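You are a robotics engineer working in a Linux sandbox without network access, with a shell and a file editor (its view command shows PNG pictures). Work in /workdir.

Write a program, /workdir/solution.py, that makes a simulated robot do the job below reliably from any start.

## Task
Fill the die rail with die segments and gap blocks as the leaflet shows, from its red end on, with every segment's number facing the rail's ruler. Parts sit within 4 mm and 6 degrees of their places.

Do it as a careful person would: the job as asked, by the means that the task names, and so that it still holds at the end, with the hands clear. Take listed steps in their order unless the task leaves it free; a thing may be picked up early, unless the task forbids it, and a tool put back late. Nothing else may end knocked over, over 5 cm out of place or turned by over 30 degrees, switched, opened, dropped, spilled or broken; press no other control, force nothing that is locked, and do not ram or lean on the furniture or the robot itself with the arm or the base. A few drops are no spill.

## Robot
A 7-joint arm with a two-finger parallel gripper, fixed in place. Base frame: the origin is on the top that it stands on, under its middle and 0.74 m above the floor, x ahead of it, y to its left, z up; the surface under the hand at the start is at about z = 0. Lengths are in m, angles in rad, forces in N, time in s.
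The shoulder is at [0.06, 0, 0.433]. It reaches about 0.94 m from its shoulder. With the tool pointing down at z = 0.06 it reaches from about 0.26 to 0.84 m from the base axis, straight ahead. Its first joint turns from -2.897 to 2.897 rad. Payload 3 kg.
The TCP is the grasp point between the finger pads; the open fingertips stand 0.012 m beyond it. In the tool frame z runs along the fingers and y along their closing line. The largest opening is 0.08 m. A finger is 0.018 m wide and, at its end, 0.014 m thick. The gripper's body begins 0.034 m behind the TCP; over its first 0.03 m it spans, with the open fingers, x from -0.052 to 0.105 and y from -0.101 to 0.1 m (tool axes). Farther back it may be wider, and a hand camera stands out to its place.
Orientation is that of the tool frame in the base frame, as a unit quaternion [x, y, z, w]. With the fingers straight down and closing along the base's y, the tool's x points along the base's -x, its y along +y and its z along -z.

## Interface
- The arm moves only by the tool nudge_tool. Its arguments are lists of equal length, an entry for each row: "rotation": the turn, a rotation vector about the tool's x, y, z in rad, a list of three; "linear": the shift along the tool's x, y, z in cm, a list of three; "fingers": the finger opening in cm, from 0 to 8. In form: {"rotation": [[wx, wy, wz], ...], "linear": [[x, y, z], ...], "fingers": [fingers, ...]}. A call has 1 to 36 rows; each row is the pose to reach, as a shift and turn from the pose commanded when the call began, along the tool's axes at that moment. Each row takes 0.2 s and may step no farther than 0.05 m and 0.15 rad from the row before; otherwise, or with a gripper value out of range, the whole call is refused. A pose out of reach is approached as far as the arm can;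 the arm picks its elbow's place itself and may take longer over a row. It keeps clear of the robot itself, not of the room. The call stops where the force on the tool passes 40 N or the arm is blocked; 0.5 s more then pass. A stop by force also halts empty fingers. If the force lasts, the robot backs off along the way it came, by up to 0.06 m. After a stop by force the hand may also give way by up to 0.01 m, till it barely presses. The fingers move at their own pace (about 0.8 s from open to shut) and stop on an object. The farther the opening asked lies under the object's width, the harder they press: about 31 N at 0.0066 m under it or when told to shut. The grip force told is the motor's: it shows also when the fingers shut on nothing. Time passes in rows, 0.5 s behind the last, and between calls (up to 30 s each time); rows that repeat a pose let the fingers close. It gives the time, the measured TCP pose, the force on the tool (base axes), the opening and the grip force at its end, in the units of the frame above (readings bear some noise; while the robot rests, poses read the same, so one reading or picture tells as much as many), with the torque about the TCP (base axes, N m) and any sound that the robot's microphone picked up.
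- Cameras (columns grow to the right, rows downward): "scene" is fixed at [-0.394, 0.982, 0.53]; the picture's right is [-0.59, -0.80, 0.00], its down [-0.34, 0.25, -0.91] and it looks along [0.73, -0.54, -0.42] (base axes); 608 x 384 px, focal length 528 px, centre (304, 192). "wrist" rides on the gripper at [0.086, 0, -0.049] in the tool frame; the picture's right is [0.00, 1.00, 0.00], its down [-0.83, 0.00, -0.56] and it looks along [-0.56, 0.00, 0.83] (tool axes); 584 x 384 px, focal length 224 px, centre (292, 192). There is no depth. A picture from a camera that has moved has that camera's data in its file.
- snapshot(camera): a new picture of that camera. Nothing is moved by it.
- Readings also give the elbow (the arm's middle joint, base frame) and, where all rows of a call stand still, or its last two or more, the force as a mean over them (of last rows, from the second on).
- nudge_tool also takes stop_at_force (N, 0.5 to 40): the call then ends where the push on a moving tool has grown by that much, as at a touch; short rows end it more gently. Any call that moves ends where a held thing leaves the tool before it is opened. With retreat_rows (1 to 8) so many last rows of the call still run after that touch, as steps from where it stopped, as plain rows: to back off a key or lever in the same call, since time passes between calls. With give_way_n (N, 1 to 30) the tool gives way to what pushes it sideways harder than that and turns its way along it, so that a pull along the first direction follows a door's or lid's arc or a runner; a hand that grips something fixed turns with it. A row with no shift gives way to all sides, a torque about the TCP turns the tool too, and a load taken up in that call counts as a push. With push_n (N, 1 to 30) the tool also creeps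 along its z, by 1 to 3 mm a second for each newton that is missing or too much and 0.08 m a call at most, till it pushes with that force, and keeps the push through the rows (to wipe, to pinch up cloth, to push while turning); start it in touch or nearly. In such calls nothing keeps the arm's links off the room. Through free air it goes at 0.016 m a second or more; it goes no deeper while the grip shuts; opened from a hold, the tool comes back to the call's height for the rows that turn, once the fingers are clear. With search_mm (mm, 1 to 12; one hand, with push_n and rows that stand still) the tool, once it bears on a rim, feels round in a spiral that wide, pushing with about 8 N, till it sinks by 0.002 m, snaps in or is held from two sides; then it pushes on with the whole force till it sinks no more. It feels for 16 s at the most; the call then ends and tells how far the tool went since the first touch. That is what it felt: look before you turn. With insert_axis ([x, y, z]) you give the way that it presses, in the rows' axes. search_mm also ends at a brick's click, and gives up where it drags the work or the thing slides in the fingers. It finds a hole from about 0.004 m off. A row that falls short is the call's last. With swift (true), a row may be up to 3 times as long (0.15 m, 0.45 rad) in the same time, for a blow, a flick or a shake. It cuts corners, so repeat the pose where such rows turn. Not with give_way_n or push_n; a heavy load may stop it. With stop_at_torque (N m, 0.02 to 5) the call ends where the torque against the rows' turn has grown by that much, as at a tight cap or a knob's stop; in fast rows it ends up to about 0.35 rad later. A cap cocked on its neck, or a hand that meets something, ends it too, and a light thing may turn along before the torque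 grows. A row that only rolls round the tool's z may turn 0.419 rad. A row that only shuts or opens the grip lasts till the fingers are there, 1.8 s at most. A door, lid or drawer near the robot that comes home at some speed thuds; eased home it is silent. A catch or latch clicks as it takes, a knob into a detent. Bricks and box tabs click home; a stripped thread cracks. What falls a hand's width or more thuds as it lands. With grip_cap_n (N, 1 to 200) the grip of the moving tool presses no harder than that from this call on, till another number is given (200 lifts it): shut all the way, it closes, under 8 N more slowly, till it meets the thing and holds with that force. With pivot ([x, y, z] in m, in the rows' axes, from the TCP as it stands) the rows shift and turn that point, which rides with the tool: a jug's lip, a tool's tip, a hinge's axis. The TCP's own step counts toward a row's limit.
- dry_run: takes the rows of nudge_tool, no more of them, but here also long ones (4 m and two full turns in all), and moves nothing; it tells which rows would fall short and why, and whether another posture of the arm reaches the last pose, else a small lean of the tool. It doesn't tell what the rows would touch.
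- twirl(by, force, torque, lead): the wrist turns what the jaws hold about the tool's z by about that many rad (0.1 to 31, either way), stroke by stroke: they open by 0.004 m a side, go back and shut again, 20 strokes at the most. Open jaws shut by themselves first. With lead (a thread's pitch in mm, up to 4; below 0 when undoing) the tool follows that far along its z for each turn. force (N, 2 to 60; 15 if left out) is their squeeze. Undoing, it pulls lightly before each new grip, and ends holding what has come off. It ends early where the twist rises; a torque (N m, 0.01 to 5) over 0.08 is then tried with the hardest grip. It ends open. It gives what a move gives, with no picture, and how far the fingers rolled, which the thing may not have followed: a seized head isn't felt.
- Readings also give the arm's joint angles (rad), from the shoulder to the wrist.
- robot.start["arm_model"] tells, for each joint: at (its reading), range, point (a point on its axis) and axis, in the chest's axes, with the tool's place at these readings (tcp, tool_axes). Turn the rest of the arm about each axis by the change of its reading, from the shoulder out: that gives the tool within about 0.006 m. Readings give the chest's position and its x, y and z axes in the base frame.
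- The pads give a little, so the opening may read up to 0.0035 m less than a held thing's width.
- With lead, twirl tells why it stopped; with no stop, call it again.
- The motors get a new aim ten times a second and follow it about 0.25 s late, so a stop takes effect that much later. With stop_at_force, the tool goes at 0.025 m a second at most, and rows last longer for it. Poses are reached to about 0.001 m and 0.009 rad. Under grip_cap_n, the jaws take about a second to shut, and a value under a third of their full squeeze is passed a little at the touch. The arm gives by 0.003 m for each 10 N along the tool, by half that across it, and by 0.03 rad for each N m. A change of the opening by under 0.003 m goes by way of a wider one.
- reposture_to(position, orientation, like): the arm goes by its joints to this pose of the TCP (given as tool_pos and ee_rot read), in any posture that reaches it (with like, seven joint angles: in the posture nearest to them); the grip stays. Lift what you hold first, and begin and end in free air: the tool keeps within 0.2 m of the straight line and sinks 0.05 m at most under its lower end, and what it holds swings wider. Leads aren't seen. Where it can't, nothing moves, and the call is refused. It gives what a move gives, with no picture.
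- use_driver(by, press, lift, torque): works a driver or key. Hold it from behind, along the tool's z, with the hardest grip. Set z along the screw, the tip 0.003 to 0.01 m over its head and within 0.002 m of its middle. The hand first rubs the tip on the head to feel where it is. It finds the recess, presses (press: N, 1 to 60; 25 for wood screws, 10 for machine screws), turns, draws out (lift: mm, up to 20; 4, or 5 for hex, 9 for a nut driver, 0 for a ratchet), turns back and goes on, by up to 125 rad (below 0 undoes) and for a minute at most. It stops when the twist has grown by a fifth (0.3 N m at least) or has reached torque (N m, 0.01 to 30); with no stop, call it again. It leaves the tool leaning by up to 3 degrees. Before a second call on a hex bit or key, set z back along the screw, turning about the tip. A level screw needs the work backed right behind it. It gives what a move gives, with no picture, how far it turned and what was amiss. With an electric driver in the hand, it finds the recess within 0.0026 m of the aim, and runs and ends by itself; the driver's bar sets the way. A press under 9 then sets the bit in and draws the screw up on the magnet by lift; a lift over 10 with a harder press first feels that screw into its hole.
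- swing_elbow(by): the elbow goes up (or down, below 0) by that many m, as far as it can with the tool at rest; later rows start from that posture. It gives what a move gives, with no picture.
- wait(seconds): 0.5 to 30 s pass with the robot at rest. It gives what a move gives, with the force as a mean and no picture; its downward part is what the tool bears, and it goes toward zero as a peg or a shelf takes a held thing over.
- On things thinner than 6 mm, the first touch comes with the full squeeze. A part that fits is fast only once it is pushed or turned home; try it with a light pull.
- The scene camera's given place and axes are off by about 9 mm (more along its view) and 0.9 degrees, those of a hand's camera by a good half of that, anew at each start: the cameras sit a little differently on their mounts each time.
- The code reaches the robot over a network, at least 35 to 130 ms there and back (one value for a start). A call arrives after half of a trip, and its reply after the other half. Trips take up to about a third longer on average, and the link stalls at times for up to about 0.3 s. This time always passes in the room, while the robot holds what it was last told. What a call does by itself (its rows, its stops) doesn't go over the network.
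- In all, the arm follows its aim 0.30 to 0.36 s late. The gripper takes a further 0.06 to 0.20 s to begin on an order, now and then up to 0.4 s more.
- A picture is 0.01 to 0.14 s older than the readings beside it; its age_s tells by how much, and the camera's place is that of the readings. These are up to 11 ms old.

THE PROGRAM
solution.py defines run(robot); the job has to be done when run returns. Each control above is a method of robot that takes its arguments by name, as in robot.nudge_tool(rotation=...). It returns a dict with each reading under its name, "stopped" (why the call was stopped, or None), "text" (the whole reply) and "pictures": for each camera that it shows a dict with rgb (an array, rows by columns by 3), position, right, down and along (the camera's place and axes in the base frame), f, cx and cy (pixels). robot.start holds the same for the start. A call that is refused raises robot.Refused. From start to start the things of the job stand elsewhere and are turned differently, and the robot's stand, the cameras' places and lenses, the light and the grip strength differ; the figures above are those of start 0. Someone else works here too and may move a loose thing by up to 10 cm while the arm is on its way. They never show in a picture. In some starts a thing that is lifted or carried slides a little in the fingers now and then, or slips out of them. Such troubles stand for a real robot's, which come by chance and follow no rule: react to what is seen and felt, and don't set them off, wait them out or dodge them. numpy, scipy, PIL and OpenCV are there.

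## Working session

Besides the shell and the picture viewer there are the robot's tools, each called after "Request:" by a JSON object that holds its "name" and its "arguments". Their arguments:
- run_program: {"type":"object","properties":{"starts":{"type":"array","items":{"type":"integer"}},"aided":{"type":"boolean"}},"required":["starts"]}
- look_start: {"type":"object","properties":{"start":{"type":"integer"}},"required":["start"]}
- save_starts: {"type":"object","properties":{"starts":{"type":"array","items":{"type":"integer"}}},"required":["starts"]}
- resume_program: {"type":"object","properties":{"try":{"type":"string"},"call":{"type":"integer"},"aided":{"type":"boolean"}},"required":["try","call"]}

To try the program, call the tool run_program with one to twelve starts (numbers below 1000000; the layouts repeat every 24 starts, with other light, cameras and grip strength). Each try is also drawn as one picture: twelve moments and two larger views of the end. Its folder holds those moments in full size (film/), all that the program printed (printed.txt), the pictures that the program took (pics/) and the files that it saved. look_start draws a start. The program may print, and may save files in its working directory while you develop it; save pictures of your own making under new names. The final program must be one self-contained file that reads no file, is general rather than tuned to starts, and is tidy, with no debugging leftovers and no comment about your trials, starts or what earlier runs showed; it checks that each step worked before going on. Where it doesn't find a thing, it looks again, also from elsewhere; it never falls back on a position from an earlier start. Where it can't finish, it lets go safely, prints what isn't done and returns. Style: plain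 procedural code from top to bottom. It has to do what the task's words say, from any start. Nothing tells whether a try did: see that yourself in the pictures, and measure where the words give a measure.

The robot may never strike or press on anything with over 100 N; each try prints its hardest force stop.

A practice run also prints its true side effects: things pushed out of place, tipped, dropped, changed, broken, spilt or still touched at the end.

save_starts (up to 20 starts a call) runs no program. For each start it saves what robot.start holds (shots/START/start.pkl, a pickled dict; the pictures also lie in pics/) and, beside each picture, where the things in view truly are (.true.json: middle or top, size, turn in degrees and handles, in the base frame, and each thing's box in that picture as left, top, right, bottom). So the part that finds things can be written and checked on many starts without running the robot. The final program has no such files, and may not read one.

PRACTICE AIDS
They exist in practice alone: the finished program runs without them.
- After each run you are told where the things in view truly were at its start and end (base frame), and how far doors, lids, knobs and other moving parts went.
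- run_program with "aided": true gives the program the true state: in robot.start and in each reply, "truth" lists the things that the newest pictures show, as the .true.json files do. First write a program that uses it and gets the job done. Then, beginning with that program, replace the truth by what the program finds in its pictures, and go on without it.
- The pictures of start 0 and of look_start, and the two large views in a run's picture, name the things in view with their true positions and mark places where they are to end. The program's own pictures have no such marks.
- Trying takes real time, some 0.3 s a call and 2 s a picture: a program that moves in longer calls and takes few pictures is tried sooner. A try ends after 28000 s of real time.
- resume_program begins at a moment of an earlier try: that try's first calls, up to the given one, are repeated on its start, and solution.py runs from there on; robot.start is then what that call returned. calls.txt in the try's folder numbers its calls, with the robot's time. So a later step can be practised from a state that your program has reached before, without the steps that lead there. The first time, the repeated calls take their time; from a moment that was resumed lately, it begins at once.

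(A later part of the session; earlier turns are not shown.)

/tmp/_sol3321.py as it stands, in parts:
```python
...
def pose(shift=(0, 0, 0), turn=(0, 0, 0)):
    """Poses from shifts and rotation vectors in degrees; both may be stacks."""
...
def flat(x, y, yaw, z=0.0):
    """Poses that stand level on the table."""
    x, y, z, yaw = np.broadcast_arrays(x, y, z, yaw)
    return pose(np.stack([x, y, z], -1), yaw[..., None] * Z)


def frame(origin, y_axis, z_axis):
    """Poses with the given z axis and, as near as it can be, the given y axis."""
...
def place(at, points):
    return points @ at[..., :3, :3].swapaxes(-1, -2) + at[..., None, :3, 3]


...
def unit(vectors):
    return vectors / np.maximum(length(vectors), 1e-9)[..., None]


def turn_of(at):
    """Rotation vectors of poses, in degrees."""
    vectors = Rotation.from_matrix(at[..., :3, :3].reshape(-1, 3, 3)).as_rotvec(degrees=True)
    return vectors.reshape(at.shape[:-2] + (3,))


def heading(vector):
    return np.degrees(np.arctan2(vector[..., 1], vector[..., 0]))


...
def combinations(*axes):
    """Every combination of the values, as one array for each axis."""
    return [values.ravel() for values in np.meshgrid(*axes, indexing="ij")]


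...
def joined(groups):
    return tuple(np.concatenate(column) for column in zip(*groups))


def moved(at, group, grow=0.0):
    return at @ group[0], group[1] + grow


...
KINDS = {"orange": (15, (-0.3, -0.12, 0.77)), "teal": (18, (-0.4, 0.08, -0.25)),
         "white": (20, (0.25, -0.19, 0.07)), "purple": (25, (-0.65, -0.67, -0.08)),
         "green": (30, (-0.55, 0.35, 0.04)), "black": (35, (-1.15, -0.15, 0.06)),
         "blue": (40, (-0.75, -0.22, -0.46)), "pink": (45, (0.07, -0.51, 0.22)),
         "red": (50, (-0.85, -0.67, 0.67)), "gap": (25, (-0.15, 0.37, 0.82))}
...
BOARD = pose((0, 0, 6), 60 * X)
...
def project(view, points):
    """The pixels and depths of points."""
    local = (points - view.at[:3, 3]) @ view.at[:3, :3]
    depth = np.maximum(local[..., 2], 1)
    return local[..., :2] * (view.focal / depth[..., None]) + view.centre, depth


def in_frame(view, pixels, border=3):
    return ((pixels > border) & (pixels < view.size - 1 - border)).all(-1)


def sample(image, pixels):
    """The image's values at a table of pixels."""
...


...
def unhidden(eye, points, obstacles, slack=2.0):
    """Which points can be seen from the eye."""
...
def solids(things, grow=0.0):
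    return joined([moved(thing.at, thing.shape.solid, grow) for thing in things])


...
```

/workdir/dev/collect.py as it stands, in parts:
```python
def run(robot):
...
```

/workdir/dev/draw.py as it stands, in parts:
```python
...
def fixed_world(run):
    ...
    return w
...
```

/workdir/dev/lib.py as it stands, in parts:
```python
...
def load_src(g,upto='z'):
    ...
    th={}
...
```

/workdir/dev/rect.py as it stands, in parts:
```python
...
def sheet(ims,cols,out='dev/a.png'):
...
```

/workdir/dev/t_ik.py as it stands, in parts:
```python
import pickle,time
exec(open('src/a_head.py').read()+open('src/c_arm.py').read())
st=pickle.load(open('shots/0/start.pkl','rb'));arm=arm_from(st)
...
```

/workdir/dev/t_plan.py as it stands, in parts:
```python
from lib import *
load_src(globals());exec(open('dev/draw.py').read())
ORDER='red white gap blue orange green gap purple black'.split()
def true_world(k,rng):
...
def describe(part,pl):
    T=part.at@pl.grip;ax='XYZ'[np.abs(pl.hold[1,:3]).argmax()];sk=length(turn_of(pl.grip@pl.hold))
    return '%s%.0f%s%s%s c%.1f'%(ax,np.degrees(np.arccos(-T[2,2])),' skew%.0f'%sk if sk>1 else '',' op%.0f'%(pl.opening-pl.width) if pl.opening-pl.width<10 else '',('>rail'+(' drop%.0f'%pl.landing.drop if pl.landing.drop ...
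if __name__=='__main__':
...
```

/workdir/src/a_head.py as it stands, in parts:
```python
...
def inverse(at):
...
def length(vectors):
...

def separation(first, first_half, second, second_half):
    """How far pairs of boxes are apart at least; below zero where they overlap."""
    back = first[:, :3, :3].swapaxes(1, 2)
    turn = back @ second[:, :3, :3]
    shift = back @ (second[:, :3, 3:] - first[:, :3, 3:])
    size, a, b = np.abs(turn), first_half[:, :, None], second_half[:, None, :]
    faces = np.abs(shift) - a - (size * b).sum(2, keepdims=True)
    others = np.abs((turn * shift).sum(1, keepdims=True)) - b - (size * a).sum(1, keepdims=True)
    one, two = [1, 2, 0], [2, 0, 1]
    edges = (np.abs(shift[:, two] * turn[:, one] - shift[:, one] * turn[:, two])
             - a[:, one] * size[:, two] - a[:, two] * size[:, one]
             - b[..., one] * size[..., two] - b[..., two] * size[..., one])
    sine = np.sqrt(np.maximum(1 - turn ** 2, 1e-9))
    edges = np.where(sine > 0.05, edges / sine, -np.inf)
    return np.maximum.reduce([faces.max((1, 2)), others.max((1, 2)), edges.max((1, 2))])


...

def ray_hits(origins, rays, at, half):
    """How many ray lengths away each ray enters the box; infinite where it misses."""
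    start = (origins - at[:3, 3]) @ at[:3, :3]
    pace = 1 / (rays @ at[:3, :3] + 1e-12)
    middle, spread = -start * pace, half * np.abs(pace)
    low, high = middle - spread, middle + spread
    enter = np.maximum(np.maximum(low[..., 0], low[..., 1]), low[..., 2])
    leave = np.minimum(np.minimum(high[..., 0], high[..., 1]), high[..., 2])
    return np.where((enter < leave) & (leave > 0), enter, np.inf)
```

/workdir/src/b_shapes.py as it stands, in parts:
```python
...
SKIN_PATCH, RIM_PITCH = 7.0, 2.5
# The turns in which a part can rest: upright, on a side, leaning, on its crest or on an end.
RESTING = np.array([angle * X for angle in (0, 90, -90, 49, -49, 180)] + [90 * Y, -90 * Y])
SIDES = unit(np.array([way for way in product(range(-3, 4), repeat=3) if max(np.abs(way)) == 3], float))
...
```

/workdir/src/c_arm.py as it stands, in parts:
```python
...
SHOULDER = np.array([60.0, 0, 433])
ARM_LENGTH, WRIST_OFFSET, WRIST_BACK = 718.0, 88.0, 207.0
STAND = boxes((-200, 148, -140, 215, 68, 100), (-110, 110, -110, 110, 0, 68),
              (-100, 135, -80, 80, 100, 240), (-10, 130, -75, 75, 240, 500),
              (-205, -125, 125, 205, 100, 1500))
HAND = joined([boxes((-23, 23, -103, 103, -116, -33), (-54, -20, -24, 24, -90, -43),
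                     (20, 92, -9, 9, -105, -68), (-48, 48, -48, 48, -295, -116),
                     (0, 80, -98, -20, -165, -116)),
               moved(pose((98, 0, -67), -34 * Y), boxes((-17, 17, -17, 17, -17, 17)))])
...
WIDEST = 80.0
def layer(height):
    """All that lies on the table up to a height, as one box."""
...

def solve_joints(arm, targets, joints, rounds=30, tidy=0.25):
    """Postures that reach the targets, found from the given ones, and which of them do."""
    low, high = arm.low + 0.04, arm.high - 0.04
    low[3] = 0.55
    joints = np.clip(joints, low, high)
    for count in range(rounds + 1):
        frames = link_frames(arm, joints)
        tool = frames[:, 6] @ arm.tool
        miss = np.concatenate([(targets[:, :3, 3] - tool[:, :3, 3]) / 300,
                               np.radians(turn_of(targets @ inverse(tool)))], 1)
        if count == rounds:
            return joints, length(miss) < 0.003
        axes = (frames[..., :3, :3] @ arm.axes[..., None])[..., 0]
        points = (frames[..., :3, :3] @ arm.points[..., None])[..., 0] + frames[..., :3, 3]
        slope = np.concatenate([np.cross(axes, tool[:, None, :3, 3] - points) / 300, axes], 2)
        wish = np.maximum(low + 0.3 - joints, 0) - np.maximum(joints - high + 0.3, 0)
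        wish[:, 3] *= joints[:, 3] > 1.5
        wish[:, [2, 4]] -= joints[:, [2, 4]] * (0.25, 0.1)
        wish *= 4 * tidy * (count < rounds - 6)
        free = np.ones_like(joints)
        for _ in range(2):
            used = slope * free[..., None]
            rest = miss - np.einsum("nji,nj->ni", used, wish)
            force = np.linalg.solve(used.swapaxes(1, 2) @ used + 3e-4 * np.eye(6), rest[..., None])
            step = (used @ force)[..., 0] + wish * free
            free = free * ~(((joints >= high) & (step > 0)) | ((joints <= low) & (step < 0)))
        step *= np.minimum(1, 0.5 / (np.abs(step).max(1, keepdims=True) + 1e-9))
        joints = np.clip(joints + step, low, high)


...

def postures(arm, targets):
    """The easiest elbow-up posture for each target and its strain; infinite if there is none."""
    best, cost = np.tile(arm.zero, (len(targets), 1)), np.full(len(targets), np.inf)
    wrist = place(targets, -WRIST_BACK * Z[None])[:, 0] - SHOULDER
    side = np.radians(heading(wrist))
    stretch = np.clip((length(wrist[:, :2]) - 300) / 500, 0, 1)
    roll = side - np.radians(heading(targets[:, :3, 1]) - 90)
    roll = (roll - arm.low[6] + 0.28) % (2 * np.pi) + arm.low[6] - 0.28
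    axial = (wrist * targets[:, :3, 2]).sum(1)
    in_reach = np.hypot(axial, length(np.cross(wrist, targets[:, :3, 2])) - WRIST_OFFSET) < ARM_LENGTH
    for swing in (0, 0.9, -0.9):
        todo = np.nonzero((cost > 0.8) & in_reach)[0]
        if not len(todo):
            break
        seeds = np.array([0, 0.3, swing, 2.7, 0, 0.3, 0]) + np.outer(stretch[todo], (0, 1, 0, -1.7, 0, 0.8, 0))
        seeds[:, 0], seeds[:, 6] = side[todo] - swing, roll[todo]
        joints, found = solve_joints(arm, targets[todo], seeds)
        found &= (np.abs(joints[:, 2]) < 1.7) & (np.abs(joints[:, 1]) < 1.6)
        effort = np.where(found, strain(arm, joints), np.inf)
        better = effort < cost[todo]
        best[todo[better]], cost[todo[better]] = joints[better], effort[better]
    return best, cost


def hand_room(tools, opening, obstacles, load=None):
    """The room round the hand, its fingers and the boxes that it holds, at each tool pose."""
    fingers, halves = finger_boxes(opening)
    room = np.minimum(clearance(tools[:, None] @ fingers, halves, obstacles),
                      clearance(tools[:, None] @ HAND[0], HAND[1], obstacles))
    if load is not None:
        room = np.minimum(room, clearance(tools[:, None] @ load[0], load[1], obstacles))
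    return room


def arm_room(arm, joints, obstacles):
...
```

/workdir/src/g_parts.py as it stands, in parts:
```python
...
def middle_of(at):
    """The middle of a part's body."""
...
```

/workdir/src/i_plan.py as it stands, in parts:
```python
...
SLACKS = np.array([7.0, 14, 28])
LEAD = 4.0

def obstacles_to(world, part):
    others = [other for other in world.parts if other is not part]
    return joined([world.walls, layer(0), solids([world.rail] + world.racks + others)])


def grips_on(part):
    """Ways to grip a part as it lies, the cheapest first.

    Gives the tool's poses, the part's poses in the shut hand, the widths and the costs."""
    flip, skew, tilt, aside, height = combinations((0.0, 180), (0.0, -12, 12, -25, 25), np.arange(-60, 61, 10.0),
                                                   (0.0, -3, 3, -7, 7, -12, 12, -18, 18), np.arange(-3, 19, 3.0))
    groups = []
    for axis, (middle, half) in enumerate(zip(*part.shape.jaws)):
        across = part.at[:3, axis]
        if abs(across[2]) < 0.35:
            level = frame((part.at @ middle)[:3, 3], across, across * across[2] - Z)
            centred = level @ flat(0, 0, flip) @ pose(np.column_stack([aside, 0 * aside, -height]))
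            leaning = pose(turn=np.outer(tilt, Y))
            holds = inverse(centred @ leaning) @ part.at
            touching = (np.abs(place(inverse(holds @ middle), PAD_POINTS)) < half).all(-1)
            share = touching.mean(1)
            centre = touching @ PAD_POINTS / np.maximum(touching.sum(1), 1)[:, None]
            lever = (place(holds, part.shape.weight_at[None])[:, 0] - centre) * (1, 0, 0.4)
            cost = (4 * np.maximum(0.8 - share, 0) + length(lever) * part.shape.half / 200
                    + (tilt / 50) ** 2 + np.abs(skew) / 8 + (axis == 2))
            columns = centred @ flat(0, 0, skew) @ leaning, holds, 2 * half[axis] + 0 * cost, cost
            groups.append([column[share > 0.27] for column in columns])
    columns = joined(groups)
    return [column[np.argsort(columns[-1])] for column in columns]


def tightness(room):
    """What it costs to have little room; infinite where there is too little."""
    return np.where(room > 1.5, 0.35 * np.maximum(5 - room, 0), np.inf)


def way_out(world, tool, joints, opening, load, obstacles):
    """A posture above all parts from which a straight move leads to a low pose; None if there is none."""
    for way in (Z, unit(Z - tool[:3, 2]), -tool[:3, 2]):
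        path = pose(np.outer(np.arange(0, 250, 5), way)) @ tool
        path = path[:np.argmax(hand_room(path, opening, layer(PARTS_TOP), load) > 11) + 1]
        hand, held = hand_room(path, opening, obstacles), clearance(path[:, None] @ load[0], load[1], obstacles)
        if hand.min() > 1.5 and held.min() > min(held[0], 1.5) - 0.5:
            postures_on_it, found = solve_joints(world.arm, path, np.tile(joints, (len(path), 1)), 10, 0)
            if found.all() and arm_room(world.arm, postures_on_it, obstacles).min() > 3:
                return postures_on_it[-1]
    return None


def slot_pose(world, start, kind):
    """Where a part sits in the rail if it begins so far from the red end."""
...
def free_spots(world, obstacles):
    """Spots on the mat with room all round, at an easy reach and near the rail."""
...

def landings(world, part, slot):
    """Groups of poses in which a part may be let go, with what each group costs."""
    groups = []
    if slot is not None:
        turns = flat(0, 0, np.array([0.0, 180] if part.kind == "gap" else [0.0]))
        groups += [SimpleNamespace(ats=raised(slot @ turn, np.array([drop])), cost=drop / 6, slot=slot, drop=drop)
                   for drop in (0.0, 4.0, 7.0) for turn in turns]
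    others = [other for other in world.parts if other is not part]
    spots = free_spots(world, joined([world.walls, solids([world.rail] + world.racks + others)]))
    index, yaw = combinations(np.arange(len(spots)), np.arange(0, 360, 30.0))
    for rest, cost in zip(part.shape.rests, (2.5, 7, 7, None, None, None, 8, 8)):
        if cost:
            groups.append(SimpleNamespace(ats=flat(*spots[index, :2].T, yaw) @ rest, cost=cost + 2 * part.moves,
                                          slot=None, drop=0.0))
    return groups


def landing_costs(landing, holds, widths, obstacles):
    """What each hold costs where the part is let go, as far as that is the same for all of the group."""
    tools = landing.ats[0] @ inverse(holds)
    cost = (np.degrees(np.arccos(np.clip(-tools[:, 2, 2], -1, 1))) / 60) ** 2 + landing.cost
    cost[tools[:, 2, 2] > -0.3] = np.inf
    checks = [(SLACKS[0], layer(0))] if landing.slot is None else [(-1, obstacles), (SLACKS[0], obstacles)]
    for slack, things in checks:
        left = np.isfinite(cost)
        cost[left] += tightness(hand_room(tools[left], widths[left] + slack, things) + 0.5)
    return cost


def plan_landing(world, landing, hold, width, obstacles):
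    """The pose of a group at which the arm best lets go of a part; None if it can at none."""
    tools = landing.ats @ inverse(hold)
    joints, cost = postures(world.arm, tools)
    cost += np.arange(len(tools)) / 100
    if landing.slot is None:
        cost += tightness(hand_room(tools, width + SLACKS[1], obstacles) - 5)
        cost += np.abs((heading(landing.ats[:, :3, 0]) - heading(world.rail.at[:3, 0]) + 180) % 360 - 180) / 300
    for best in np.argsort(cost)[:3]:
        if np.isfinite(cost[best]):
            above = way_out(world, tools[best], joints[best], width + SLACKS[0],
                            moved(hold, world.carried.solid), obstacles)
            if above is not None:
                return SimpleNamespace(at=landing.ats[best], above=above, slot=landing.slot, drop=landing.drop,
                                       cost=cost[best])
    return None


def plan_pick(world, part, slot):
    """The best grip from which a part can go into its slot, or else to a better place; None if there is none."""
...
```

```bash
cd /workdir; python - <<'E'
s=open('src/a_head.py').read()
a=s.index("def separation(");b=s.index("def ray_hits")
s=s[:a]+'''def separation(first, first_half, second, second_half, enough):
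    """How far pairs of boxes are apart at least; below zero where they overlap."""
    back = first[:, :3, :3].swapaxes(1, 2)
    turn = np.moveaxis(back @ second[:, :3, :3], 0, -1).copy()
    shift = np.moveaxis(back @ (second[:, :3, 3:] - first[:, :3, 3:]), 0, -1).copy()
    size, a, b = np.abs(turn), first_half.T[:, None].copy(), second_half.T[None].copy()
    apart = np.maximum((np.abs(shift) - a - (size * b).sum(1, keepdims=True)).max((0, 1)),
                       (np.abs((turn * shift).sum(0)) - b[0] - (size * a).sum(0)).max(0))
    close = apart < enough
    turn, shift, size, a, b = (values[..., close] for values in (turn, shift, size, a, b))
    one, two = [1, 2, 0], [2, 0, 1]
    edges = (np.abs(shift[two] * turn[one] - shift[one] * turn[two]) - a[one] * size[two] - a[two] * size[one]
             - b[:, one] * size[:, two] - b[:, two] * size[:, one])
    sine = np.sqrt(np.maximum(1 - turn ** 2, 1e-9))
    apart[close] = np.maximum(apart[close], np.where(sine > 0.05, edges / sine, -np.inf).max((0, 1)))
    return apart


def clearance(movers, halves, obstacles, enough=12.0):
    """The least room between each row of boxes and the obstacles, up to enough."""
    still, still_half = obstacles
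    halves = np.broadcast_to(halves, movers.shape[:2] + (3,))
    backs = np.float32(inverse(still)[:, :3]).transpose(2, 1, 0).reshape(4, -1)
    local = (np.float32(movers[..., 3]).reshape(-1, 4) @ backs).reshape(movers.shape[:2] + (3, len(still)))
    outside = (np.maximum(np.abs(local) - np.float32(still_half.T), 0) ** 2).sum(2)
    row, box, other = np.nonzero(outside < (length(halves)[..., None] + enough) ** 2)
    room = np.full(len(movers), float(enough))
    if len(row):
        apart = separation(movers[row, box], halves[row, box], still[other], still_half[other], enough)
        np.minimum.at(room, row, apart)
    return room


'''+s[b:]
open('src/a_head.py','w').write(s)
E
cat > /tmp/p.py <<'E'
import sys;sys.path.insert(0,'dev')
from t_plan import *
import cProfile,pstats
w=true_world(13,np.random.default_rng(13));part=[p for p in w.parts if p.kind=='gap' and p.at[2,2]<.5][0]
cProfile.run('pl=plan_pick(w,part,slot_pose(w,70,"gap"))','/tmp/prof');pstats.Stats('/tmp/prof').sort_stats('cumtime').print_stats(16)
E
OMP_NUM_THREADS=1 python /tmp/p.py | tail -24 | cut -c1-130
```

```text
         2079210 function calls in 13.844 seconds

   Ordered by: cumulative time
   List reduced from 175 to 16 due to restriction <16>

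   ncalls  tottime  percall  cumtime  percall filename:lineno(function)
        1    0.000    0.000   13.844   13.844 {built-in method builtins.exec}
        1    0.000    0.000   13.843   13.843 <string>:1(<module>)
        1    0.033    0.033   13.843   13.843 /tmp/_sol3441.py:1102(plan_pick)
      234    0.053    0.000   10.414    0.045 /tmp/_sol3441.py:361(postures)
      171    2.677    0.016   10.412    0.061 /tmp/_sol3441.py:324(solve_joints)
      435    0.093    0.000    2.813    0.006 /tmp/_sol3441.py:385(hand_room)
      889    0.675    0.001    2.461    0.003 /tmp/_sol3441.py:119(clearance)
     5181    0.890    0.000    2.367    0.000 /tmp/_sol3441.py:67(turn_of)
     5187    1.042    0.000    2.312    0.000 /tmp/_sol3441.py:307(link_frames)
      583    0.867    0.001    1.202    0.002 /tmp/_sol3441.py:101(separation)
      231    0.039    0.000    1.063    0.005 /tmp/_sol3441.py:1072(landing_costs)
```

```bash
cd /workdir; python - <<'E'
s=open('src/c_arm.py').read()
s=s.replace('''        miss = np.concatenate([(targets[:, :3, 3] - tool[:, :3, 3]) / 300,
                               np.radians(turn_of(targets @ inverse(tool)))], 1)
''','''        turn = targets[:, :3, :3] @ tool[:, :3, :3].swapaxes(1, 2)
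        spin = turn[:, [2, 0, 1], [1, 2, 0]] - turn[:, [1, 2, 0], [2, 0, 1]]
        angle = np.arctan2(length(spin), np.einsum("nii->n", turn) - 1)
        miss = np.concatenate([(targets[:, :3, 3] - tool[:, :3, 3]) / 300, unit(spin) * angle[:, None]], 1)
''')
s=s.replace('''    axial = (wrist * targets[:, :3, 2]).sum(1)
    in_reach = np.hypot(axial, length(np.cross(wrist, targets[:, :3, 2])) - WRIST_OFFSET) < ARM_LENGTH
''','').replace("& in_reach)[0]","& in_reach(targets))[0]")
s=s.replace('''def postures(arm, targets):''','''def in_reach(targets):
    """Which tool poses the arm is long enough for."""
    shoulder = place(inverse(targets), SHOULDER[None])[:, 0]
    return np.hypot(shoulder[:, 2] + WRIST_BACK, length(shoulder[:, :2]) - WRIST_OFFSET) < ARM_LENGTH


def postures(arm, targets):''')
s=s.replace("rounds=30, tidy=0.25","rounds=22, tidy=0.25")
open('src/c_arm.py','w').write(s)
s=open('src/i_plan.py').read()
s=s.replace("def grips_on(part):","def grips_on(part, skews):").replace("(0.0, -12, 12, -25, 25), np.arange(-60, 61, 10.0),","skews, np.arange(-60, 61, 10.0),")
s=s.replace("np.arange(-3, 19, 3.0))","np.arange(-2, 19, 2.0))")
a=s.index("def plan_landing")
s=s[:a]+'''def plan_landing(world, part, landing, hold, width):
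    """The pose of a group at which the arm best lets go of a part; None if it can at none."""
    obstacles, tools = obstacles_to(world, part), landing.ats @ inverse(hold)
    joints, cost = postures(world.arm, tools)
    if landing.slot is None:
        cost += tightness(hand_room(tools, width + SLACKS[1], things_round(world, part)) - 6) + landing.bother
    for best in np.argsort(cost)[:3]:
        if np.isfinite(cost[best]):
            above = way_out(world, tools[best], joints[best], width + SLACKS[0], moved(hold, part.shape.solid), obstacles)
            if above is not None:
                return SimpleNamespace(at=landing.ats[best], above=above, slot=landing.slot, drop=landing.drop,
                                       cost=cost[best])
    return None


def usable_grips(world, part, skews):
    """The grips on a part that have room and are within the arm's reach."""
    tools, holds, widths, cost = grips_on(part, skews)
    around = joined([obstacles_to(world, part), solids([part])])
    openings = np.minimum(widths + SLACKS[:, None], WIDEST)
    rooms = np.array([hand_room(tools, opening, around, enough=6) for opening in openings])
    cost = cost + tightness(rooms.max(0))
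    kept = np.argsort(cost)
    kept = kept[np.isfinite(cost[kept]) & in_reach(tools[kept])]
    _, firsts, turns = np.unique(tools[kept, :3, 1:3].round(3).reshape(-1, 6), True, True, axis=0)
    joints, effort = postures(world.arm, tools[kept[firsts]])
    return SimpleNamespace(tools=tools[kept], holds=holds[kept], widths=widths[kept], turns=turns, joints=joints[turns],
                           openings=openings[rooms.argmax(0)[kept], kept], costs=cost[kept] + effort[turns])


def plan_pick(world, part, slot):
    """The best grip from which a part can go into its slot, or else to a better place; None if there is none."""
    obstacles, groups, best = obstacles_to(world, part), landings(world, part, slot), SimpleNamespace(cost=np.inf)
    for skews, good_enough in (((0.0,), 6), ((-12.0, 12, -25, 25), 0)):
        grips = usable_grips(world, part, skews)
        for landing in groups:
            left = np.nonzero(grips.costs + landing.cost < best.cost)[0]
            totals = np.full(len(grips.costs), np.inf)
            totals[left] = grips.costs[left] + landing_costs(landing, grips.holds[left], grips.widths[left], obstacles)
            order = np.argsort(totals)
            for index in order[np.sort(np.unique(grips.turns[order], True)[1])][:8]:
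                if totals[index] < best.cost - 0.3:
                    tool, hold, width = grips.tools[index], grips.holds[index], grips.widths[index]
                    load = moved(inverse(tool) @ part.at, part.shape.solid)
                    above = way_out(world, tool, grips.joints[index], grips.openings[index], load, obstacles)
                    end = above is not None and plan_landing(world, part, landing, hold, width)
                    if end and totals[index] + end.cost < best.cost:
                        best = SimpleNamespace(cost=totals[index] + end.cost, grip=inverse(part.at) @ tool, hold=hold,
                                               width=width, opening=grips.openings[index], above=above, landing=end)
        if best.cost < good_enough:
            break
    return best if np.isfinite(best.cost) else None
'''
s=s.replace('''def obstacles_to(world, part):
    others = [other for other in world.parts if other is not part]
    return joined([world.walls, layer(0), solids([world.rail] + world.racks + others)])
''','''def things_round(world, part):
    others = [other for other in world.parts if other is not part]
    return joined([world.walls, solids([world.rail] + world.racks + others)])


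def obstacles_to(world, part):
    return joined([things_round(world, part), layer(0)])
''')
s=s.replace('''    others = [other for other in world.parts if other is not part]
    spots = free_spots(world, joined([world.walls, solids([world.rail] + world.racks + others)]))
    index, yaw = combinations(np.arange(len(spots)), np.arange(0, 360, 30.0))
''','''    spots = free_spots(world, things_round(world, part))
    index, yaw = combinations(np.arange(len(spots)), np.arange(-150, 181, 30.0))
    level = flat(*spots[index, :2].T, heading(world.rail.at[:3, 0]) + yaw)
''').replace('''ats=flat(*spots[index, :2].T, yaw) @ rest, cost=cost + 2 * part.moves,
                                          slot=None, drop=0.0))''','''ats=level @ rest, cost=cost + 2 * part.moves, slot=None, drop=0.0,
                                          bother=index / 8 + np.abs(yaw) / 300))''')
s=s.replace("tightness(hand_room(tools[left], widths[left] + slack, things) + 0.5)","tightness(hand_room(tools[left], widths[left] + slack, things, enough=6))")
s=s.replace("0.35 * np.maximum(5 - room, 0)","0.3 * np.maximum(4.5 - room, 0)")
s=s.replace("if hand.min() > 1.5 and","if hand.min() > 1.4 and")
s=s.replace("    columns = joined(groups)\n    return [column[np.argsort(columns[-1])] for column in columns]","    return joined(groups)").replace("as it lies, the cheapest first.","as it lies.")
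open('src/i_plan.py','w').write(s)
s=open('src/c_arm.py').read()
s=s.replace("def hand_room(tools, opening, obstacles, load=None):","def hand_room(tools, opening, obstacles, load=None, enough=12.0):").replace("halves, obstacles),\n                      clearance(tools[:, None] @ HAND[0], HAND[1], obstacles))","halves, obstacles, enough),\n                      clearance(tools[:, None] @ HAND[0], HAND[1], obstacles, enough))").replace("load[1], obstacles))\n    return room","load[1], obstacles, enough))\n    return room")
open('src/c_arm.py','w').write(s)
E
export OMP_NUM_THREADS=1 OPENBLAS_NUM_THREADS=1; (timeout 550 python dev/t_plan.py 'range(0,12)' > /tmp/o1 2>&1 & timeout 550 python dev/t_plan.py 'range(12,24)' >/tmp/o2 2>&1; wait; cat /tmp/o1 /tmp/o2)
```

```text
0 13s red: Y30>rail c3.4 | white: X30 skew12>up c6.1, Y0>rail c0.4 | gap: X0>up c3.0, Y10 op7>rail c3.2 | blue: X0>rail drop4 c2.9 | orange: Y10 op7>rail c2.4
1 35s white: Y30 op7>rail c3.7 | green: Z10 skew25>lie c12.5, X30>up c7.0, Y0>rail c0.5 | black: X20 op7>lie c8.3, X0>lie c9.1, X0>lie c11.1, X0>lie c13.1
2 11s white: Y20>rail c2.8 | gap: X20 op7>up c5.4, Y0>rail c2.1 | orange: X10>up c4.3, Y0>rail c1.3 | green: Y20>rail c2.1 | black: X10>up c3.2, Y0>rail c0.7
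3 9s 
4 37s white: X0 op7>up c3.2, Y0>rail c0.5 | gap: Z0 op7>lie c9.6, X0>lie c9.2, X0>lie c11.2, X0>lie c13.2 | blue: X30 skew12>up c7.2, Y0>rail c0.3 | orange: X10>up c2.8, Y0>rail c1.3 | green: Y20>up c3.8, Y0>rail c0.4 | gap: Y10>rail drop7 c1.9 | purple: Y30>rail c2.6 | black: Y0>up c2.6, X0>up c4.5, Y10>rail drop7 c4.9
5 16s red: X0>lie c7.3, X30>rail drop7 c5.2 | white: Y50 op7>up c7.9, Y0>rail c1.2 | gap: Y10>rail c2.5 | purple: X0>up c2.6, Y10>rail c0.9 | black: Y30>rail c2.3
6 12s gap: X0>up c2.7, Y0>rail c1.0 | green: X30 op7>up c4.6, Y0>rail c0.2 | gap: X10>up c2.9, Y10 op7>rail c4.1
7 10s white: X40 skew12>up c6.5, Y0>rail c0.4 | gap: X30>up c3.6, Y0>rail c1.0 | green missing | purple: Y10 op7>rail c2.0
8 16s white: X0>lie c7.2, X0>lie c9.0, X0>lie c11.0, X0>lie c13.0 | gap: Y20>rail c2.7 | orange: Y0>rail c2.0
9 23s white: X0 op7>up c3.3, Y10>rail c1.2 | blue: X20 op7>lie c9.5, X0>lie c9.2, X0>lie c11.2, X0>lie c13.2 | orange: Y10>rail c1.9 | green: X30>up c7.1, Y0>rail c0.2
10 48s white: X30>up c3.7, Y0>rail c0.4 | gap: X0>up c2.7, Y0>rail c1.1 | orange: Z10 op7>lie c10.6, X0>lie c9.0, X0>lie c11.0, X0>lie c13.0 | green: X0>up c2.5, Y30>rail drop4 c2.6 | gap: Y20>up c3.1, Y0>up c4.6, Y0>up c6.6, Y0>up c8.6 | purple: X0>up c2.5, X0>up c4.5, X20>rail drop4 c5.2 | black: Y0>up c2.5, X0>up c4.5, X0>up c6.5, X0>up c8.5
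11 16s gap: X0 op7>up c3.4, Y0>rail c1.0 | blue: X0>rail drop4 c3.2 | orange: X0>lie c7.1, X0>lie c9.0, X0>lie c11.0, X0>lie c13.0
12 26s orange: X0>up c2.6, Y0>rail c1.3 | gap: Y20>rail c3.7 | black: X0>lie c7.2, X0>lie c9.1, X0>lie c11.1, X0>lie c13.1
13 23s gap: X0>lie c7.3, X0>lie c9.3, X0>lie c11.3, X0>lie c13.3
14 12s red: X30 skew12>up c7.3, Y0>rail c0.3 | gap: X10>up c3.3, Y10 op7>rail c3.2 | orange: Y0>rail c2.0 | gap: X0>up c2.7, Y0>rail c1.2
15 21s red: X0>up c2.7, Y10>rail c0.9 | white: X30>up c4.9, Y0>rail c0.6 | blue: X10>lie c7.3, X30>up c7.2, Y0>rail c0.2 | orange: X0>up c2.5, Y0>rail c1.3
16 13s gap: X10>up c3.7, Y10 op7>rail c4.3
17 30s red: Z0 skew12>lie c12.9, X30 skew12>rail drop7 c6.7 | green: Y40>up c4.4, Y0>rail c0.3 | gap: X20>lie c9.5, X0>lie c9.2, X0>lie c11.2, X0>lie c13.2 | black: X10 op7>up c3.7, Y10>rail c1.1
18 9s gap: Y10>rail drop7 c1.8
19 22s blue: X10>lie c9.2, X0>lie c9.1, X0>lie c11.1, X0>lie c13.1 | gap: Y10 op7>rail c3.4 | black: X0>up c2.5, Y10>rail c1.4
20 9s red: X0>rail c2.4 | gap: X0>up c2.7, Y0>rail c1.0 | orange: Y30>up c5.9, Y0>rail c1.4
21 14s blue: X20>up c3.8, Y10>rail c0.6 | green: Z10>lie c9.3, X30>up c7.1, Y0>rail c0.2 | gap: X0>up c2.7, Y0>rail c1.1
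22 24s white: Y10>rail c2.2 | gap: Y0 op7>rail c2.8 | blue: X10 op7>lie c8.4, X20>rail drop7 c8.0 | gap: X0>up c2.6, X0>up c4.6, Y10 skew12>rail c4.1 | black: Z0>lie c8.8, X30>up c7.1, Y0>rail c0.2
23 8s red: X0>rail c2.5 | orange: X30>up c4.9, Y0>rail c1.3 | gap: X20>up c4.0, Y0 op7>rail c2.3 | purple: X0>rail drop4 c2.8
```

```bash
cd /workdir; cat > /tmp/p.py <<'E'
import sys;sys.path.insert(0,'dev')
from t_plan import *
w=true_world(13,np.random.default_rng(13))
for t,z in ((60,30),(-30,19),(50,19),(-40,33),(0,30)):
  print('tilt',t,'(+ camera up)')
  for r in (350,420,500,580,660,740):
    yaw=np.arange(0,360,30.)
    T=flat(r,0,yaw,z)@pose(turn=180*Y)@pose(turn=t*Y)
    j,c=postures(w.arm,T);rm=arm_room(w.arm,j,joined([layer(0),STAND]))
    if r==350: print('   pointing',heading(T[:,:3,2]).round(),'cam up',T[0,2,0].round(2))
    print(r,np.where(rm>3,c,-c).round(1))
for k in (10,4):
    w=true_world(k,np.random.default_rng(13));print(k,place(inverse(w.rail.at),np.array([[148,-140,0],[148,215,0],[-200,215,0],[-200,-140,0.]])))
E
OMP_NUM_THREADS=1 python /tmp/p.py
```

```text
tilt 60 (+ camera up)
   pointing [ 180. -150. -120.  -90.  -60.  -30.   -0.   30.   60.   90.  120.  150.] cam up 0.87
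350 [ 0.   0.1  0.3  0.5 -0.4  inf  inf  inf  0.4  0.5  0.3  0.1]
420 [0.  0.1 0.2 0.5 0.5 inf inf inf 0.5 0.5 0.2 0.1]
500 [0.  0.1 0.2 0.4 0.5 inf inf inf 0.5 0.4 0.2 0.1]
580 [0.  0.1 0.2 0.4 0.6 inf inf inf 0.6 0.4 0.2 0.1]
660 [ inf  inf  0.2  0.4  0.6 -2.3  inf  inf  0.6  0.4  0.2  inf]
740 [ inf  inf  inf  0.4  0.6  inf  inf -1.9  0.6  0.4  inf  inf]
tilt -30 (+ camera up)
   pointing [   0.   30.   60.   90.  120.  150.  180. -150. -120.  -90.  -60.  -30.] cam up -0.5
350 [ inf  inf -1.6  0.4  0.3  0.1  0.   0.1  1.   0.4 -1.6  inf]
420 [inf inf 0.7 0.4 0.3 0.1 0.  0.1 1.1 0.4 0.7 inf]
500 [inf inf 0.4 0.4 0.2 0.1 0.  0.1 1.3 0.4 0.4 inf]
580 [inf 1.1 0.4 0.4 0.2 0.1 0.  0.1 1.5 0.4 0.4 1.1]
660 [0.8 0.3 0.4 0.3 0.2 0.1 0.  0.2 1.8 0.5 0.4 0.3]
740 [0.  0.3 0.3 0.2 0.1 inf inf inf 2.3 0.6 0.3 0.3]
tilt 50 (+ camera up)
   pointing [ 180. -150. -120.  -90.  -60.  -30.   -0.   30.   60.   90.  120.  150.] cam up 0.77
350 [ 0.   0.1  0.3  0.5 -0.4  inf  inf  inf -0.4  0.5  0.3  0.1]
420 [0.  0.1 0.3 0.5 0.4 inf inf inf 0.4 0.5 0.3 0.1]
500 [0.  0.1 0.2 0.5 0.5 inf inf inf 0.5 0.5 0.2 0.1]
580 [0.  0.1 0.2 0.4 0.5 inf inf inf 0.5 0.4 0.2 0.1]
660 [ inf  0.7  0.2  0.4  0.6 -1.5  inf  inf  0.6  0.4  0.2  0.7]
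740 [ inf  inf  inf  0.3  0.5 -0.6  inf -1.   0.5  0.3  inf  inf]
tilt -40 (+ camera up)
   pointing [   0.   30.   60.   90.  120.  150.  180. -150. -120.  -90.  -60.  -30.] cam up -0.64
350 [ inf  inf  0.5  0.5  0.3  0.1  0.   0.1  0.3  0.5 -0.8  inf]
420 [inf inf 0.4 0.5 0.3 0.1 0.  0.1 0.2 0.5 0.4 inf]
500 [inf inf 0.5 0.5 0.2 0.1 0.  0.1 1.6 0.5 0.5 inf]
580 [inf inf 0.5 0.4 0.2 0.1 0.  0.1 1.9 0.6 0.5 inf]
660 [inf 1.  0.5 0.3 0.2 0.1 0.  0.2 1.9 0.8 0.5 1. ]
740 [1.  0.4 0.5 0.3 0.3 inf inf inf inf 1.  0.5 0.4]
tilt 0 (+ camera up)
   pointing [   0.   30.   60.   90.  120.  150.  180. -150. -120.  -90.  -60.  -30.] cam up -0.0
350 [0.5 0.5 0.5 0.5 0.5 0.5 0.5 0.7 0.7 0.5 0.5 0.5]
420 [0.  0.  0.  0.  0.  0.  0.  0.1 0.1 0.  0.  0. ]
500 [0.  0.  0.  0.  0.  0.  0.  0.1 0.1 0.  0.  0. ]
580 [0.  0.  0.  0.  0.  0.  0.  0.1 0.1 0.  0.  0. ]
660 [0.  0.  0.  0.  0.  0.  0.  0.2 0.2 0.  0.  0. ]
740 [0.  0.  0.  0.  0.  0.  0.  0.5 0.5 0.  0.  0. ]
10 [[ 524.  -67.    0.]
 [ 169.  -67.    0.]
 [ 169. -415.    0.]
 [ 524. -415.    0.]]
4 [[ 574.  -67.    0.]
 [ 219.  -67.    0.]
 [ 219. -415.    0.]
 [ 574. -415.    0.]]
```

```bash
cd /workdir; python - <<'E'
s=open('src/i_plan.py').read()
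a=s.index("def landings(");b=s.index("def usable_grips")
s=s[:a]+'''def rail_landings(world, part, slot):
    """Poses from which a part settles into its slot: on it, or a little higher and leaning away from the arm."""
    away = np.sign((slot[:3, 3] - SHOULDER) @ slot[:3, 1])
    return [SimpleNamespace(ats=(slot @ pose((0, 0, drop + 3), -away * lean * X) @ flat(0, 0, turn, -3))[None],
                            cost=drop / 6 + lean / 8, slot=slot, drop=drop)
            for drop, lean in ((0, 0), (4, 0), (7, 0), (5, 7), (6, 11), (6, 15))
            for turn in ((0.0, 180.0) if part.kind == "gap" else (0.0,))]


def mat_landings(world, part):
    """Groups of poses on free spots of the mat: upright, or lying so that the part can be stood up next."""
    things = things_round(world, part)
    spots = free_spots(world, things)
    index, yaw = combinations(np.arange(len(spots)), np.arange(-150, 181, 30.0))
    level = flat(*spots[index, :2].T, heading(world.rail.at[:3, 0]) + yaw)
    groups = []
    for rest, cost in zip(part.shape.rests, (2.5, 7, 7, 8, 8)):
        ats, upright = level @ rest, rest[2, 2] > 0.9
        crest = ats[:, :3, 2]
        tools = frame(middle_of(ats), np.cross(crest, Z), -Z - 0.58 * crest) if not upright else None
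        groups.append(SimpleNamespace(ats=ats, cost=cost + 3 * part.moves, slot=None, drop=0, next=tools,
                                      bother=index / 8 + np.abs(yaw) / 300 * upright))
    return groups


def landing_costs(landing, holds, widths, obstacles):
    """What each hold costs where the part is let go, as far as that is the same for all of the group."""
    tools = landing.ats[0] @ inverse(holds)
    cost = (np.degrees(np.arccos(np.clip(-tools[:, 2, 2], -1, 1))) / 60) ** 2 + landing.cost
    cost[tools[:, 2, 2] > -0.3] = np.inf
    checks = [(0 * X, SLACKS[0], layer(0))]
    if landing.slot is not None:
        cost[np.abs(holds[:, 1, 1]) < 0.9] = np.inf
        checks = [(0 * X, -1, obstacles), (0 * X, SLACKS[0], obstacles), (LEAD * landing.slot[:3, 0], -1, obstacles)]
    room = np.full(len(holds), 6.0)
    for shift, slack, things in checks:
        left = np.isfinite(cost) & (room > 0)
        room[left] = np.minimum(room[left], hand_room(pose(shift) @ tools[left], widths[left] + slack, things, enough=6))
    return cost + tightness(room)


def plan_landing(world, part, landing, hold, width):
    """The pose of a group at which the arm best lets go of a part; None if it can at none."""
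    things, tools = things_round(world, part), landing.ats @ inverse(hold)
    joints, cost = postures(world.arm, tools)
    if landing.slot is None:
        cost += tightness(hand_room(tools, width + SLACKS[1], things) - 6) + landing.bother
        if landing.next is not None:
            cost += tightness(hand_room(landing.next, WIDEST, things) - 6) + 2 * postures(world.arm, landing.next)[1]
    for best in np.argsort(cost)[:min(3, np.isfinite(cost).sum())]:
        above = way_out(world, tools[best], joints[best], width + SLACKS[0], moved(hold, part.shape.solid),
                        joined([things, layer(0)]))
        if above is not None:
            return SimpleNamespace(at=landing.ats[best], above=above, slot=landing.slot, drop=landing.drop, cost=cost[best])
    return None


'''+s[b:]
s=s.replace("obstacles, groups, best = obstacles_to(world, part), landings(world, part, slot), SimpleNamespace(cost=np.inf)","obstacles, best = obstacles_to(world, part), SimpleNamespace(cost=np.inf)\n    groups = ([] if slot is None else rail_landings(world, part, slot)) + mat_landings(world, part)")
open('src/i_plan.py','w').write(s)
s=open('src/b_shapes.py').read()
s=s.replace('''# The turns in which a part can rest: upright, on a side, leaning, on its crest or on an end.
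RESTING = np.array([angle * X for angle in (0, 90, -90, 49, -49, 180)] + [90 * Y, -90 * Y])''','''# The turns in which a part can rest: upright, on a side, on an end, leaning or on its crest.
RESTING = np.array([0 * X, 90 * X, -90 * X, 90 * Y, -90 * Y, 49 * X, -49 * X, 180 * X])''')
open('src/b_shapes.py','w').write(s)
s=open('dev/t_plan.py').read()
s=s.replace("' drop%.0f'%pl.landing.drop if","' drop%.0f/%.0f'%(pl.landing.drop,np.degrees(np.arccos(min(pl.landing.at[2,2],1)))) if")
open('dev/t_plan.py','w').write(s)
E
python - <<'E'
import sys;sys.path.insert(0,'/workdir/dev')
import numpy as np
d=np.array([1.,0,0]);z=-np.array([0,0,1.])-.58*d;y=np.cross(d,[0,0,1.]);print('camera dir',np.cross(y,z))
E
export OMP_NUM_THREADS=1 OPENBLAS_NUM_THREADS=1; (timeout 550 python dev/t_plan.py 'range(0,12)' > /tmp/o1 2>&1 & timeout 550 python dev/t_plan.py 'range(12,24)' >/tmp/o2 2>&1; wait; cat /tmp/o1 /tmp/o2)
```

```text
camera dir [ 1.    0.   -0.58]
0 10s red: Y30>rail c3.4 | white: X30 skew12>up c6.1, Y0>rail c0.3 | gap: X0>up c3.0, Y10 op7>rail c3.2 | blue: Y20 op7>rail c3.2 | orange: Y10 op7>rail c2.2
1 22s white: Y30 op7>rail c3.4 | green: Z10 skew25>lie c12.6, X30>up c7.6, Y0>rail c0.5 | black: X20 op7>lie c8.3, X30>up c7.7, Y10>rail c1.2
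2 8s white: Y20>rail c2.8 | gap: X20 op7>up c5.4, Y0>rail c1.9 | orange: X10>up c4.3, Y0>rail c1.3 | green: Y20>rail c2.1 | black: X10>up c3.2, Y0>rail c0.7
3 7s 
4 19s white: X0 op7>up c3.2, Y0>rail c0.3 | gap: Z0 op7>lie c9.5, X30>up c8.6, Y0>rail c1.0 | blue: X30 skew12>up c7.2, Y0>rail c0.3 | orange: X10>up c2.8, Y0>rail c1.3 | green: Y20>up c3.8, Y0>rail c0.4 | gap: Y10>rail c2.0 | purple: Y10>rail drop5/7 c2.6 | black: Y0>up c2.6, Y10>rail drop6/11 c3.4
5 17s red: X0>lie c7.4, X30>up c8.0, Y0>rail c0.3 | white: Y50 op7>up c7.9, Y0>rail c1.1 | gap: Y10>rail c2.5 | purple: X0>up c2.6, Y10>rail c0.9 | black: Y30>rail c2.3
6 16s gap: X0>up c2.7, Y0>rail c1.0 | green: X30 op7>up c4.6, Y0>rail c0.2 | gap: X10>up c2.9, Y10 op7>rail c4.1
7 13s white: X40 skew12>up c6.5, Y0>rail c0.3 | gap: X30>up c3.6, Y0>rail c1.0 | green missing | purple: Y10 op7>rail c2.0
8 12s white: X0>lie c7.3, X30>up c7.5, Y0>rail c0.3 | gap: Y20>rail c2.6 | orange: Y0>rail c2.0
9 20s white: X0 op7>up c3.3, Y0>rail c1.1 | blue: X20 op7>lie c10.1, X50 skew12>up c10.1, Y0>rail c0.2 | green: X30>up c7.1, Y0>rail c0.2
10 29s white: X30>up c3.7, Y0>rail c0.3 | gap: X0>up c2.7, Y0>rail c1.1 | orange: Z10 op7>lie c10.7, X30>up c7.4, Y20>rail c2.6 | green: X0>up c2.5, Y10>rail drop5/7 c2.5 | gap: Y20>up c3.1, Y0>rail drop6/11 c4.5 | purple: X0>up c2.5, Y10>rail drop6/11 c3.6 | black: Y0>up c2.5, Y10>rail drop6/15 c3.7
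11 12s gap: X0 op7>up c3.4, Y0>rail c1.0 | blue: X20 op7>up c4.2, Y0>rail c0.3 | orange: X0>lie c7.2, X30>up c7.5, Y0>rail c1.3
12 17s orange: X0>up c2.6, Y0>rail c1.3 | gap: Y20>rail c3.7 | black: X0>lie c7.2, X30>up c7.8, Y0>rail drop5/7 c2.5
13 12s gap: X0>lie c7.3, X30>up c8.8, Y0>rail c1.5
14 9s red: X30 skew12>up c7.3, Y0>rail c0.3 | gap: X10>up c3.3, Y10 op7>rail c3.2 | orange: Y0>rail c1.9 | gap: X0>up c2.7, Y0>rail c1.2
15 13s red: X0>up c2.7, Y10>rail c0.9 | white: X30>up c4.9, Y0>rail c0.4 | blue: X10>lie c7.3, X30>up c7.8, Y0>rail c0.2 | orange: X0>up c2.5, Y0>rail c1.3
16 7s gap: X10>up c3.7, Y10 op7>rail c4.0
17 16s red: Z0 skew12>lie c13.0, X30>up c8.0, Y0>rail c0.3 | green: Y40>rail drop6/11 c4.4 | gap: X20>lie c10.0, X30>up c8.8, Y0>rail c1.0 | black: X10 op7>up c3.7, Y10>rail c1.3
18 7s gap: Y10>rail c1.8
19 18s blue: X0 skew12>lie c9.1, X30>up c7.9, Y0>rail c0.2 | gap: Y10 op7>rail c3.4 | black: X0>up c2.5, Y20>rail c1.5
20 12s red: X0>up c3.0, Y0>rail c0.3 | gap: X0>up c2.7, Y0>rail c1.0 | orange: Y30>up c5.9, Y0>rail c1.4
21 15s blue: X20>up c3.8, Y10>rail c0.6 | green: Z10>lie c9.5, X30>up c7.7, Y0>rail c0.2 | gap: X0>up c2.7, Y0>rail c1.1
22 26s white: Y10>rail c2.0 | gap: Y0 op7>rail c2.8 | blue: X10 op7>lie c8.4, X30>up c7.7, Y0>rail c0.2 | gap: X0>up c2.6, X0>up c5.6, Y10 skew12>rail c4.1 | black: Z0>lie c8.9, X30>up c7.7, Y0>rail c0.2
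23 12s red: X0 op7>up c3.7, Y0>rail c0.3 | orange: X30>up c4.9, Y0>rail c1.3 | gap: X20>up c4.0, Y0 op7>rail c2.3 | purple: X0>up c2.6, Y0>rail c0.2
```

```bash
cd /workdir; cat > /tmp/p.py <<'E'
import sys;sys.path.insert(0,'dev')
from t_plan import *
w=true_world(14,np.random.default_rng(14));start=0;done=[]
for kind in ORDER[:3]:
    part=[p for p in w.parts if p.kind==kind][0];slot=slot_pose(w,start,kind)
    if kind!='gap': part.at=slot;start+=KINDS[kind][0]
pl=plan_pick(w,part,slot);part.at=pl.landing.at;part.moves=1;print(part.at[:3,3],turn_of(inverse(w.rail.at)@part.at))
g=usable_grips(w,part,(0.,));print(g.costs[:5],np.sort(g.costs)[:5])
for L in rail_landings(w,part,slot)[:4]:
    t=g.costs+landing_costs(L,g.holds,g.widths,obstacles_to(w,part));i=t.argmin();print(t[i],g.costs[i],inverse(g.holds[i])[:3,3],plan_landing(w,part,L,g.holds[i],32.))
for p in w.parts: print(p.kind,place(inverse(w.rail.at),p.at[None,:3,3]))
E
OMP_NUM_THREADS=1 python /tmp/p.py
```

```text
[ 475. -100.    0.] [0. 0. 0.]
[0.11 0.31 0.31 0.31 0.33] [0.11 0.22 0.22 0.3  0.31]
3.132691398847561 3.1049136210697834 [ 3.  0. 35.] namespace(at=array([[  -1. ,    0. ,    0. ,  451.5],
       [  -0. ,   -1. ,    0. , -215. ],
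       [   0. ,    0. ,    1. ,   23. ],
       [   0. ,    0. ,    0. ,    1. ]]), above=array([-0.83,  0.48,  0.18,  2.58, -0.46, -0.06, -3.35]), slot=array([[  -1. ,    0. ,    0. ,  451.5],
       [  -0. ,   -1. ,    0. , -215. ],
       [   0. ,    0. ,    1. ,   23. ],
       [   0. ,    0. ,    0. ,    1. ]]), drop=0, cost=np.float64(0.11668021207195597))
4.035268583193425 3.2858587061108877 [-0.  0. 35.] namespace(at=array([[   1. ,    0. ,    0. ,  451.5],
       [   0. ,    1. ,    0. , -215. ],
       [   0. ,    0. ,    1. ,   23. ],
       [   0. ,    0. ,    0. ,    1. ]]), above=array([-0.39,  0.46, -0.09,  2.43, -0.1 ,  0.42, -0.39]), slot=array([[  -1. ,    0. ,    0. ,  451.5],
       [  -0. ,   -1. ,    0. , -215. ],
       [   0. ,    0. ,    1. ,   23. ],
       [   0. ,    0. ,    0. ,    1. ]]), drop=0, cost=np.float64(0.070239813284149))
3.7993580655142276 3.1049136210697834 [ 3.  0. 35.] namespace(at=array([[  -1. ,    0. ,    0. ,  451.5],
       [  -0. ,   -1. ,    0. , -215. ],
       [   0. ,    0. ,    1. ,   27. ],
       [   0. ,    0. ,    0. ,    1. ]]), above=array([-0.84,  0.47,  0.19,  2.59, -0.46, -0.05, -3.35]), slot=array([[  -1. ,    0. ,    0. ,  451.5],
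       [  -0. ,   -1. ,    0. , -215. ],
       [   0. ,    0. ,    1. ,   23. ],
       [   0. ,    0. ,    0. ,    1. ]]), drop=4, cost=np.float64(0.12073722722728733))
4.493557436659776 3.2858587061108877 [-0.  0. 35.] namespace(at=array([[   1. ,    0. ,    0. ,  451.5],
       [   0. ,    1. ,    0. , -215. ],
       [   0. ,    0. ,    1. ,   27. ],
       [   0. ,    0. ,    0. ,    1. ]]), above=array([-0.39,  0.46, -0.09,  2.42, -0.1 ,  0.42, -0.38]), slot=array([[  -1. ,    0. ,    0. ,  451.5],
       [  -0. ,   -1. ,    0. , -215. ],
       [   0. ,    0. ,    1. ,   23. ],
       [   0. ,    0. ,    0. ,    1. ]]), drop=4, cost=np.float64(0.07037154009048016))
red [[25.  0. 23.]]
white [[60.  0. 23.]]
gap [[  59. -115.    0.]]
blue [[110. 171.   0.]]
orange [[-250.   17.    0.]]
green [[153.  53.   0.]]
gap [[476. 164.   0.]]
purple [[184. 178.   0.]]
black [[343. 187.   0.]]
pink [[-106.  115.    9.]]
teal [[564. 115.   9.]]
```

```bash
cd /workdir; python - <<'E'
s=open('src/i_plan.py').read()
s=s.replace('''        tools = frame(middle_of(ats), np.cross(crest, Z), -Z - 0.58 * crest) if not upright else None
''','''        tools = frame(middle_of(ats), ats[:, :3, 1] if upright else np.cross(crest, Z), -Z - 0.58 * crest)
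''')
s=s.replace('''        cost += tightness(hand_room(tools, width + SLACKS[1], things) - 6) + landing.bother
        if landing.next is not None:
            cost += tightness(hand_room(landing.next, WIDEST, things) - 6) + 2 * postures(world.arm, landing.next)[1]
''','''        room = np.minimum(hand_room(tools, width + SLACKS[1], things), hand_room(landing.next, WIDEST, things))
        cost += tightness(room - 6) + postures(world.arm, landing.next)[1] + landing.bother
''')
open('src/i_plan.py','w').write(s)
E
cat > dev/t_leaf.py <<'E'
from lib import *
load_src(globals());exec(open('dev/draw.py').read())
from rect import sheet
ims=[]
for r in ('015_start52','015_start69','014_start48','015_start55'):
    w=fixed_world(r);a,b=np.meshgrid(np.arange(-210,210,.5),np.arange(300,0,-.5));P=place(w.leaflet.at@BOARD,np.stack([a,b,0*a],-1))
    best=np.zeros(a.shape);im=np.zeros(a.shape+(3,))
    for v in w.views[-2:]:
        px,d=project(v,P);ok=in_frame(v,px)&unhidden(v.at[:3,3],P,v.fingers);q=ok/d+ok*1e-3*(a*np.sign(place(inverse(w.leaflet.at),v.at[None,:3,3])[0,0])>0)
        im[q>best]=sample(v.rgb,px)[q>best];best=np.maximum(best,q)
    im=im.astype('u1')
    for x in range(-200,201,50): cv2.putText(im,str(x),((x+210)*2,595),0,.4,(255,0,0));cv2.line(im,((x+210)*2,570),((x+210)*2,600),(255,0,0))
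    for y in range(0,301,25): cv2.putText(im,str(y),(0,(300-y)*2),0,.4,(255,0,0));cv2.line(im,(0,(300-y)*2),(30,(300-y)*2),(255,0,0))
    ims.append(im)
sheet(ims,2)
E
python dev/t_leaf.py
```

```text
(no output)
```

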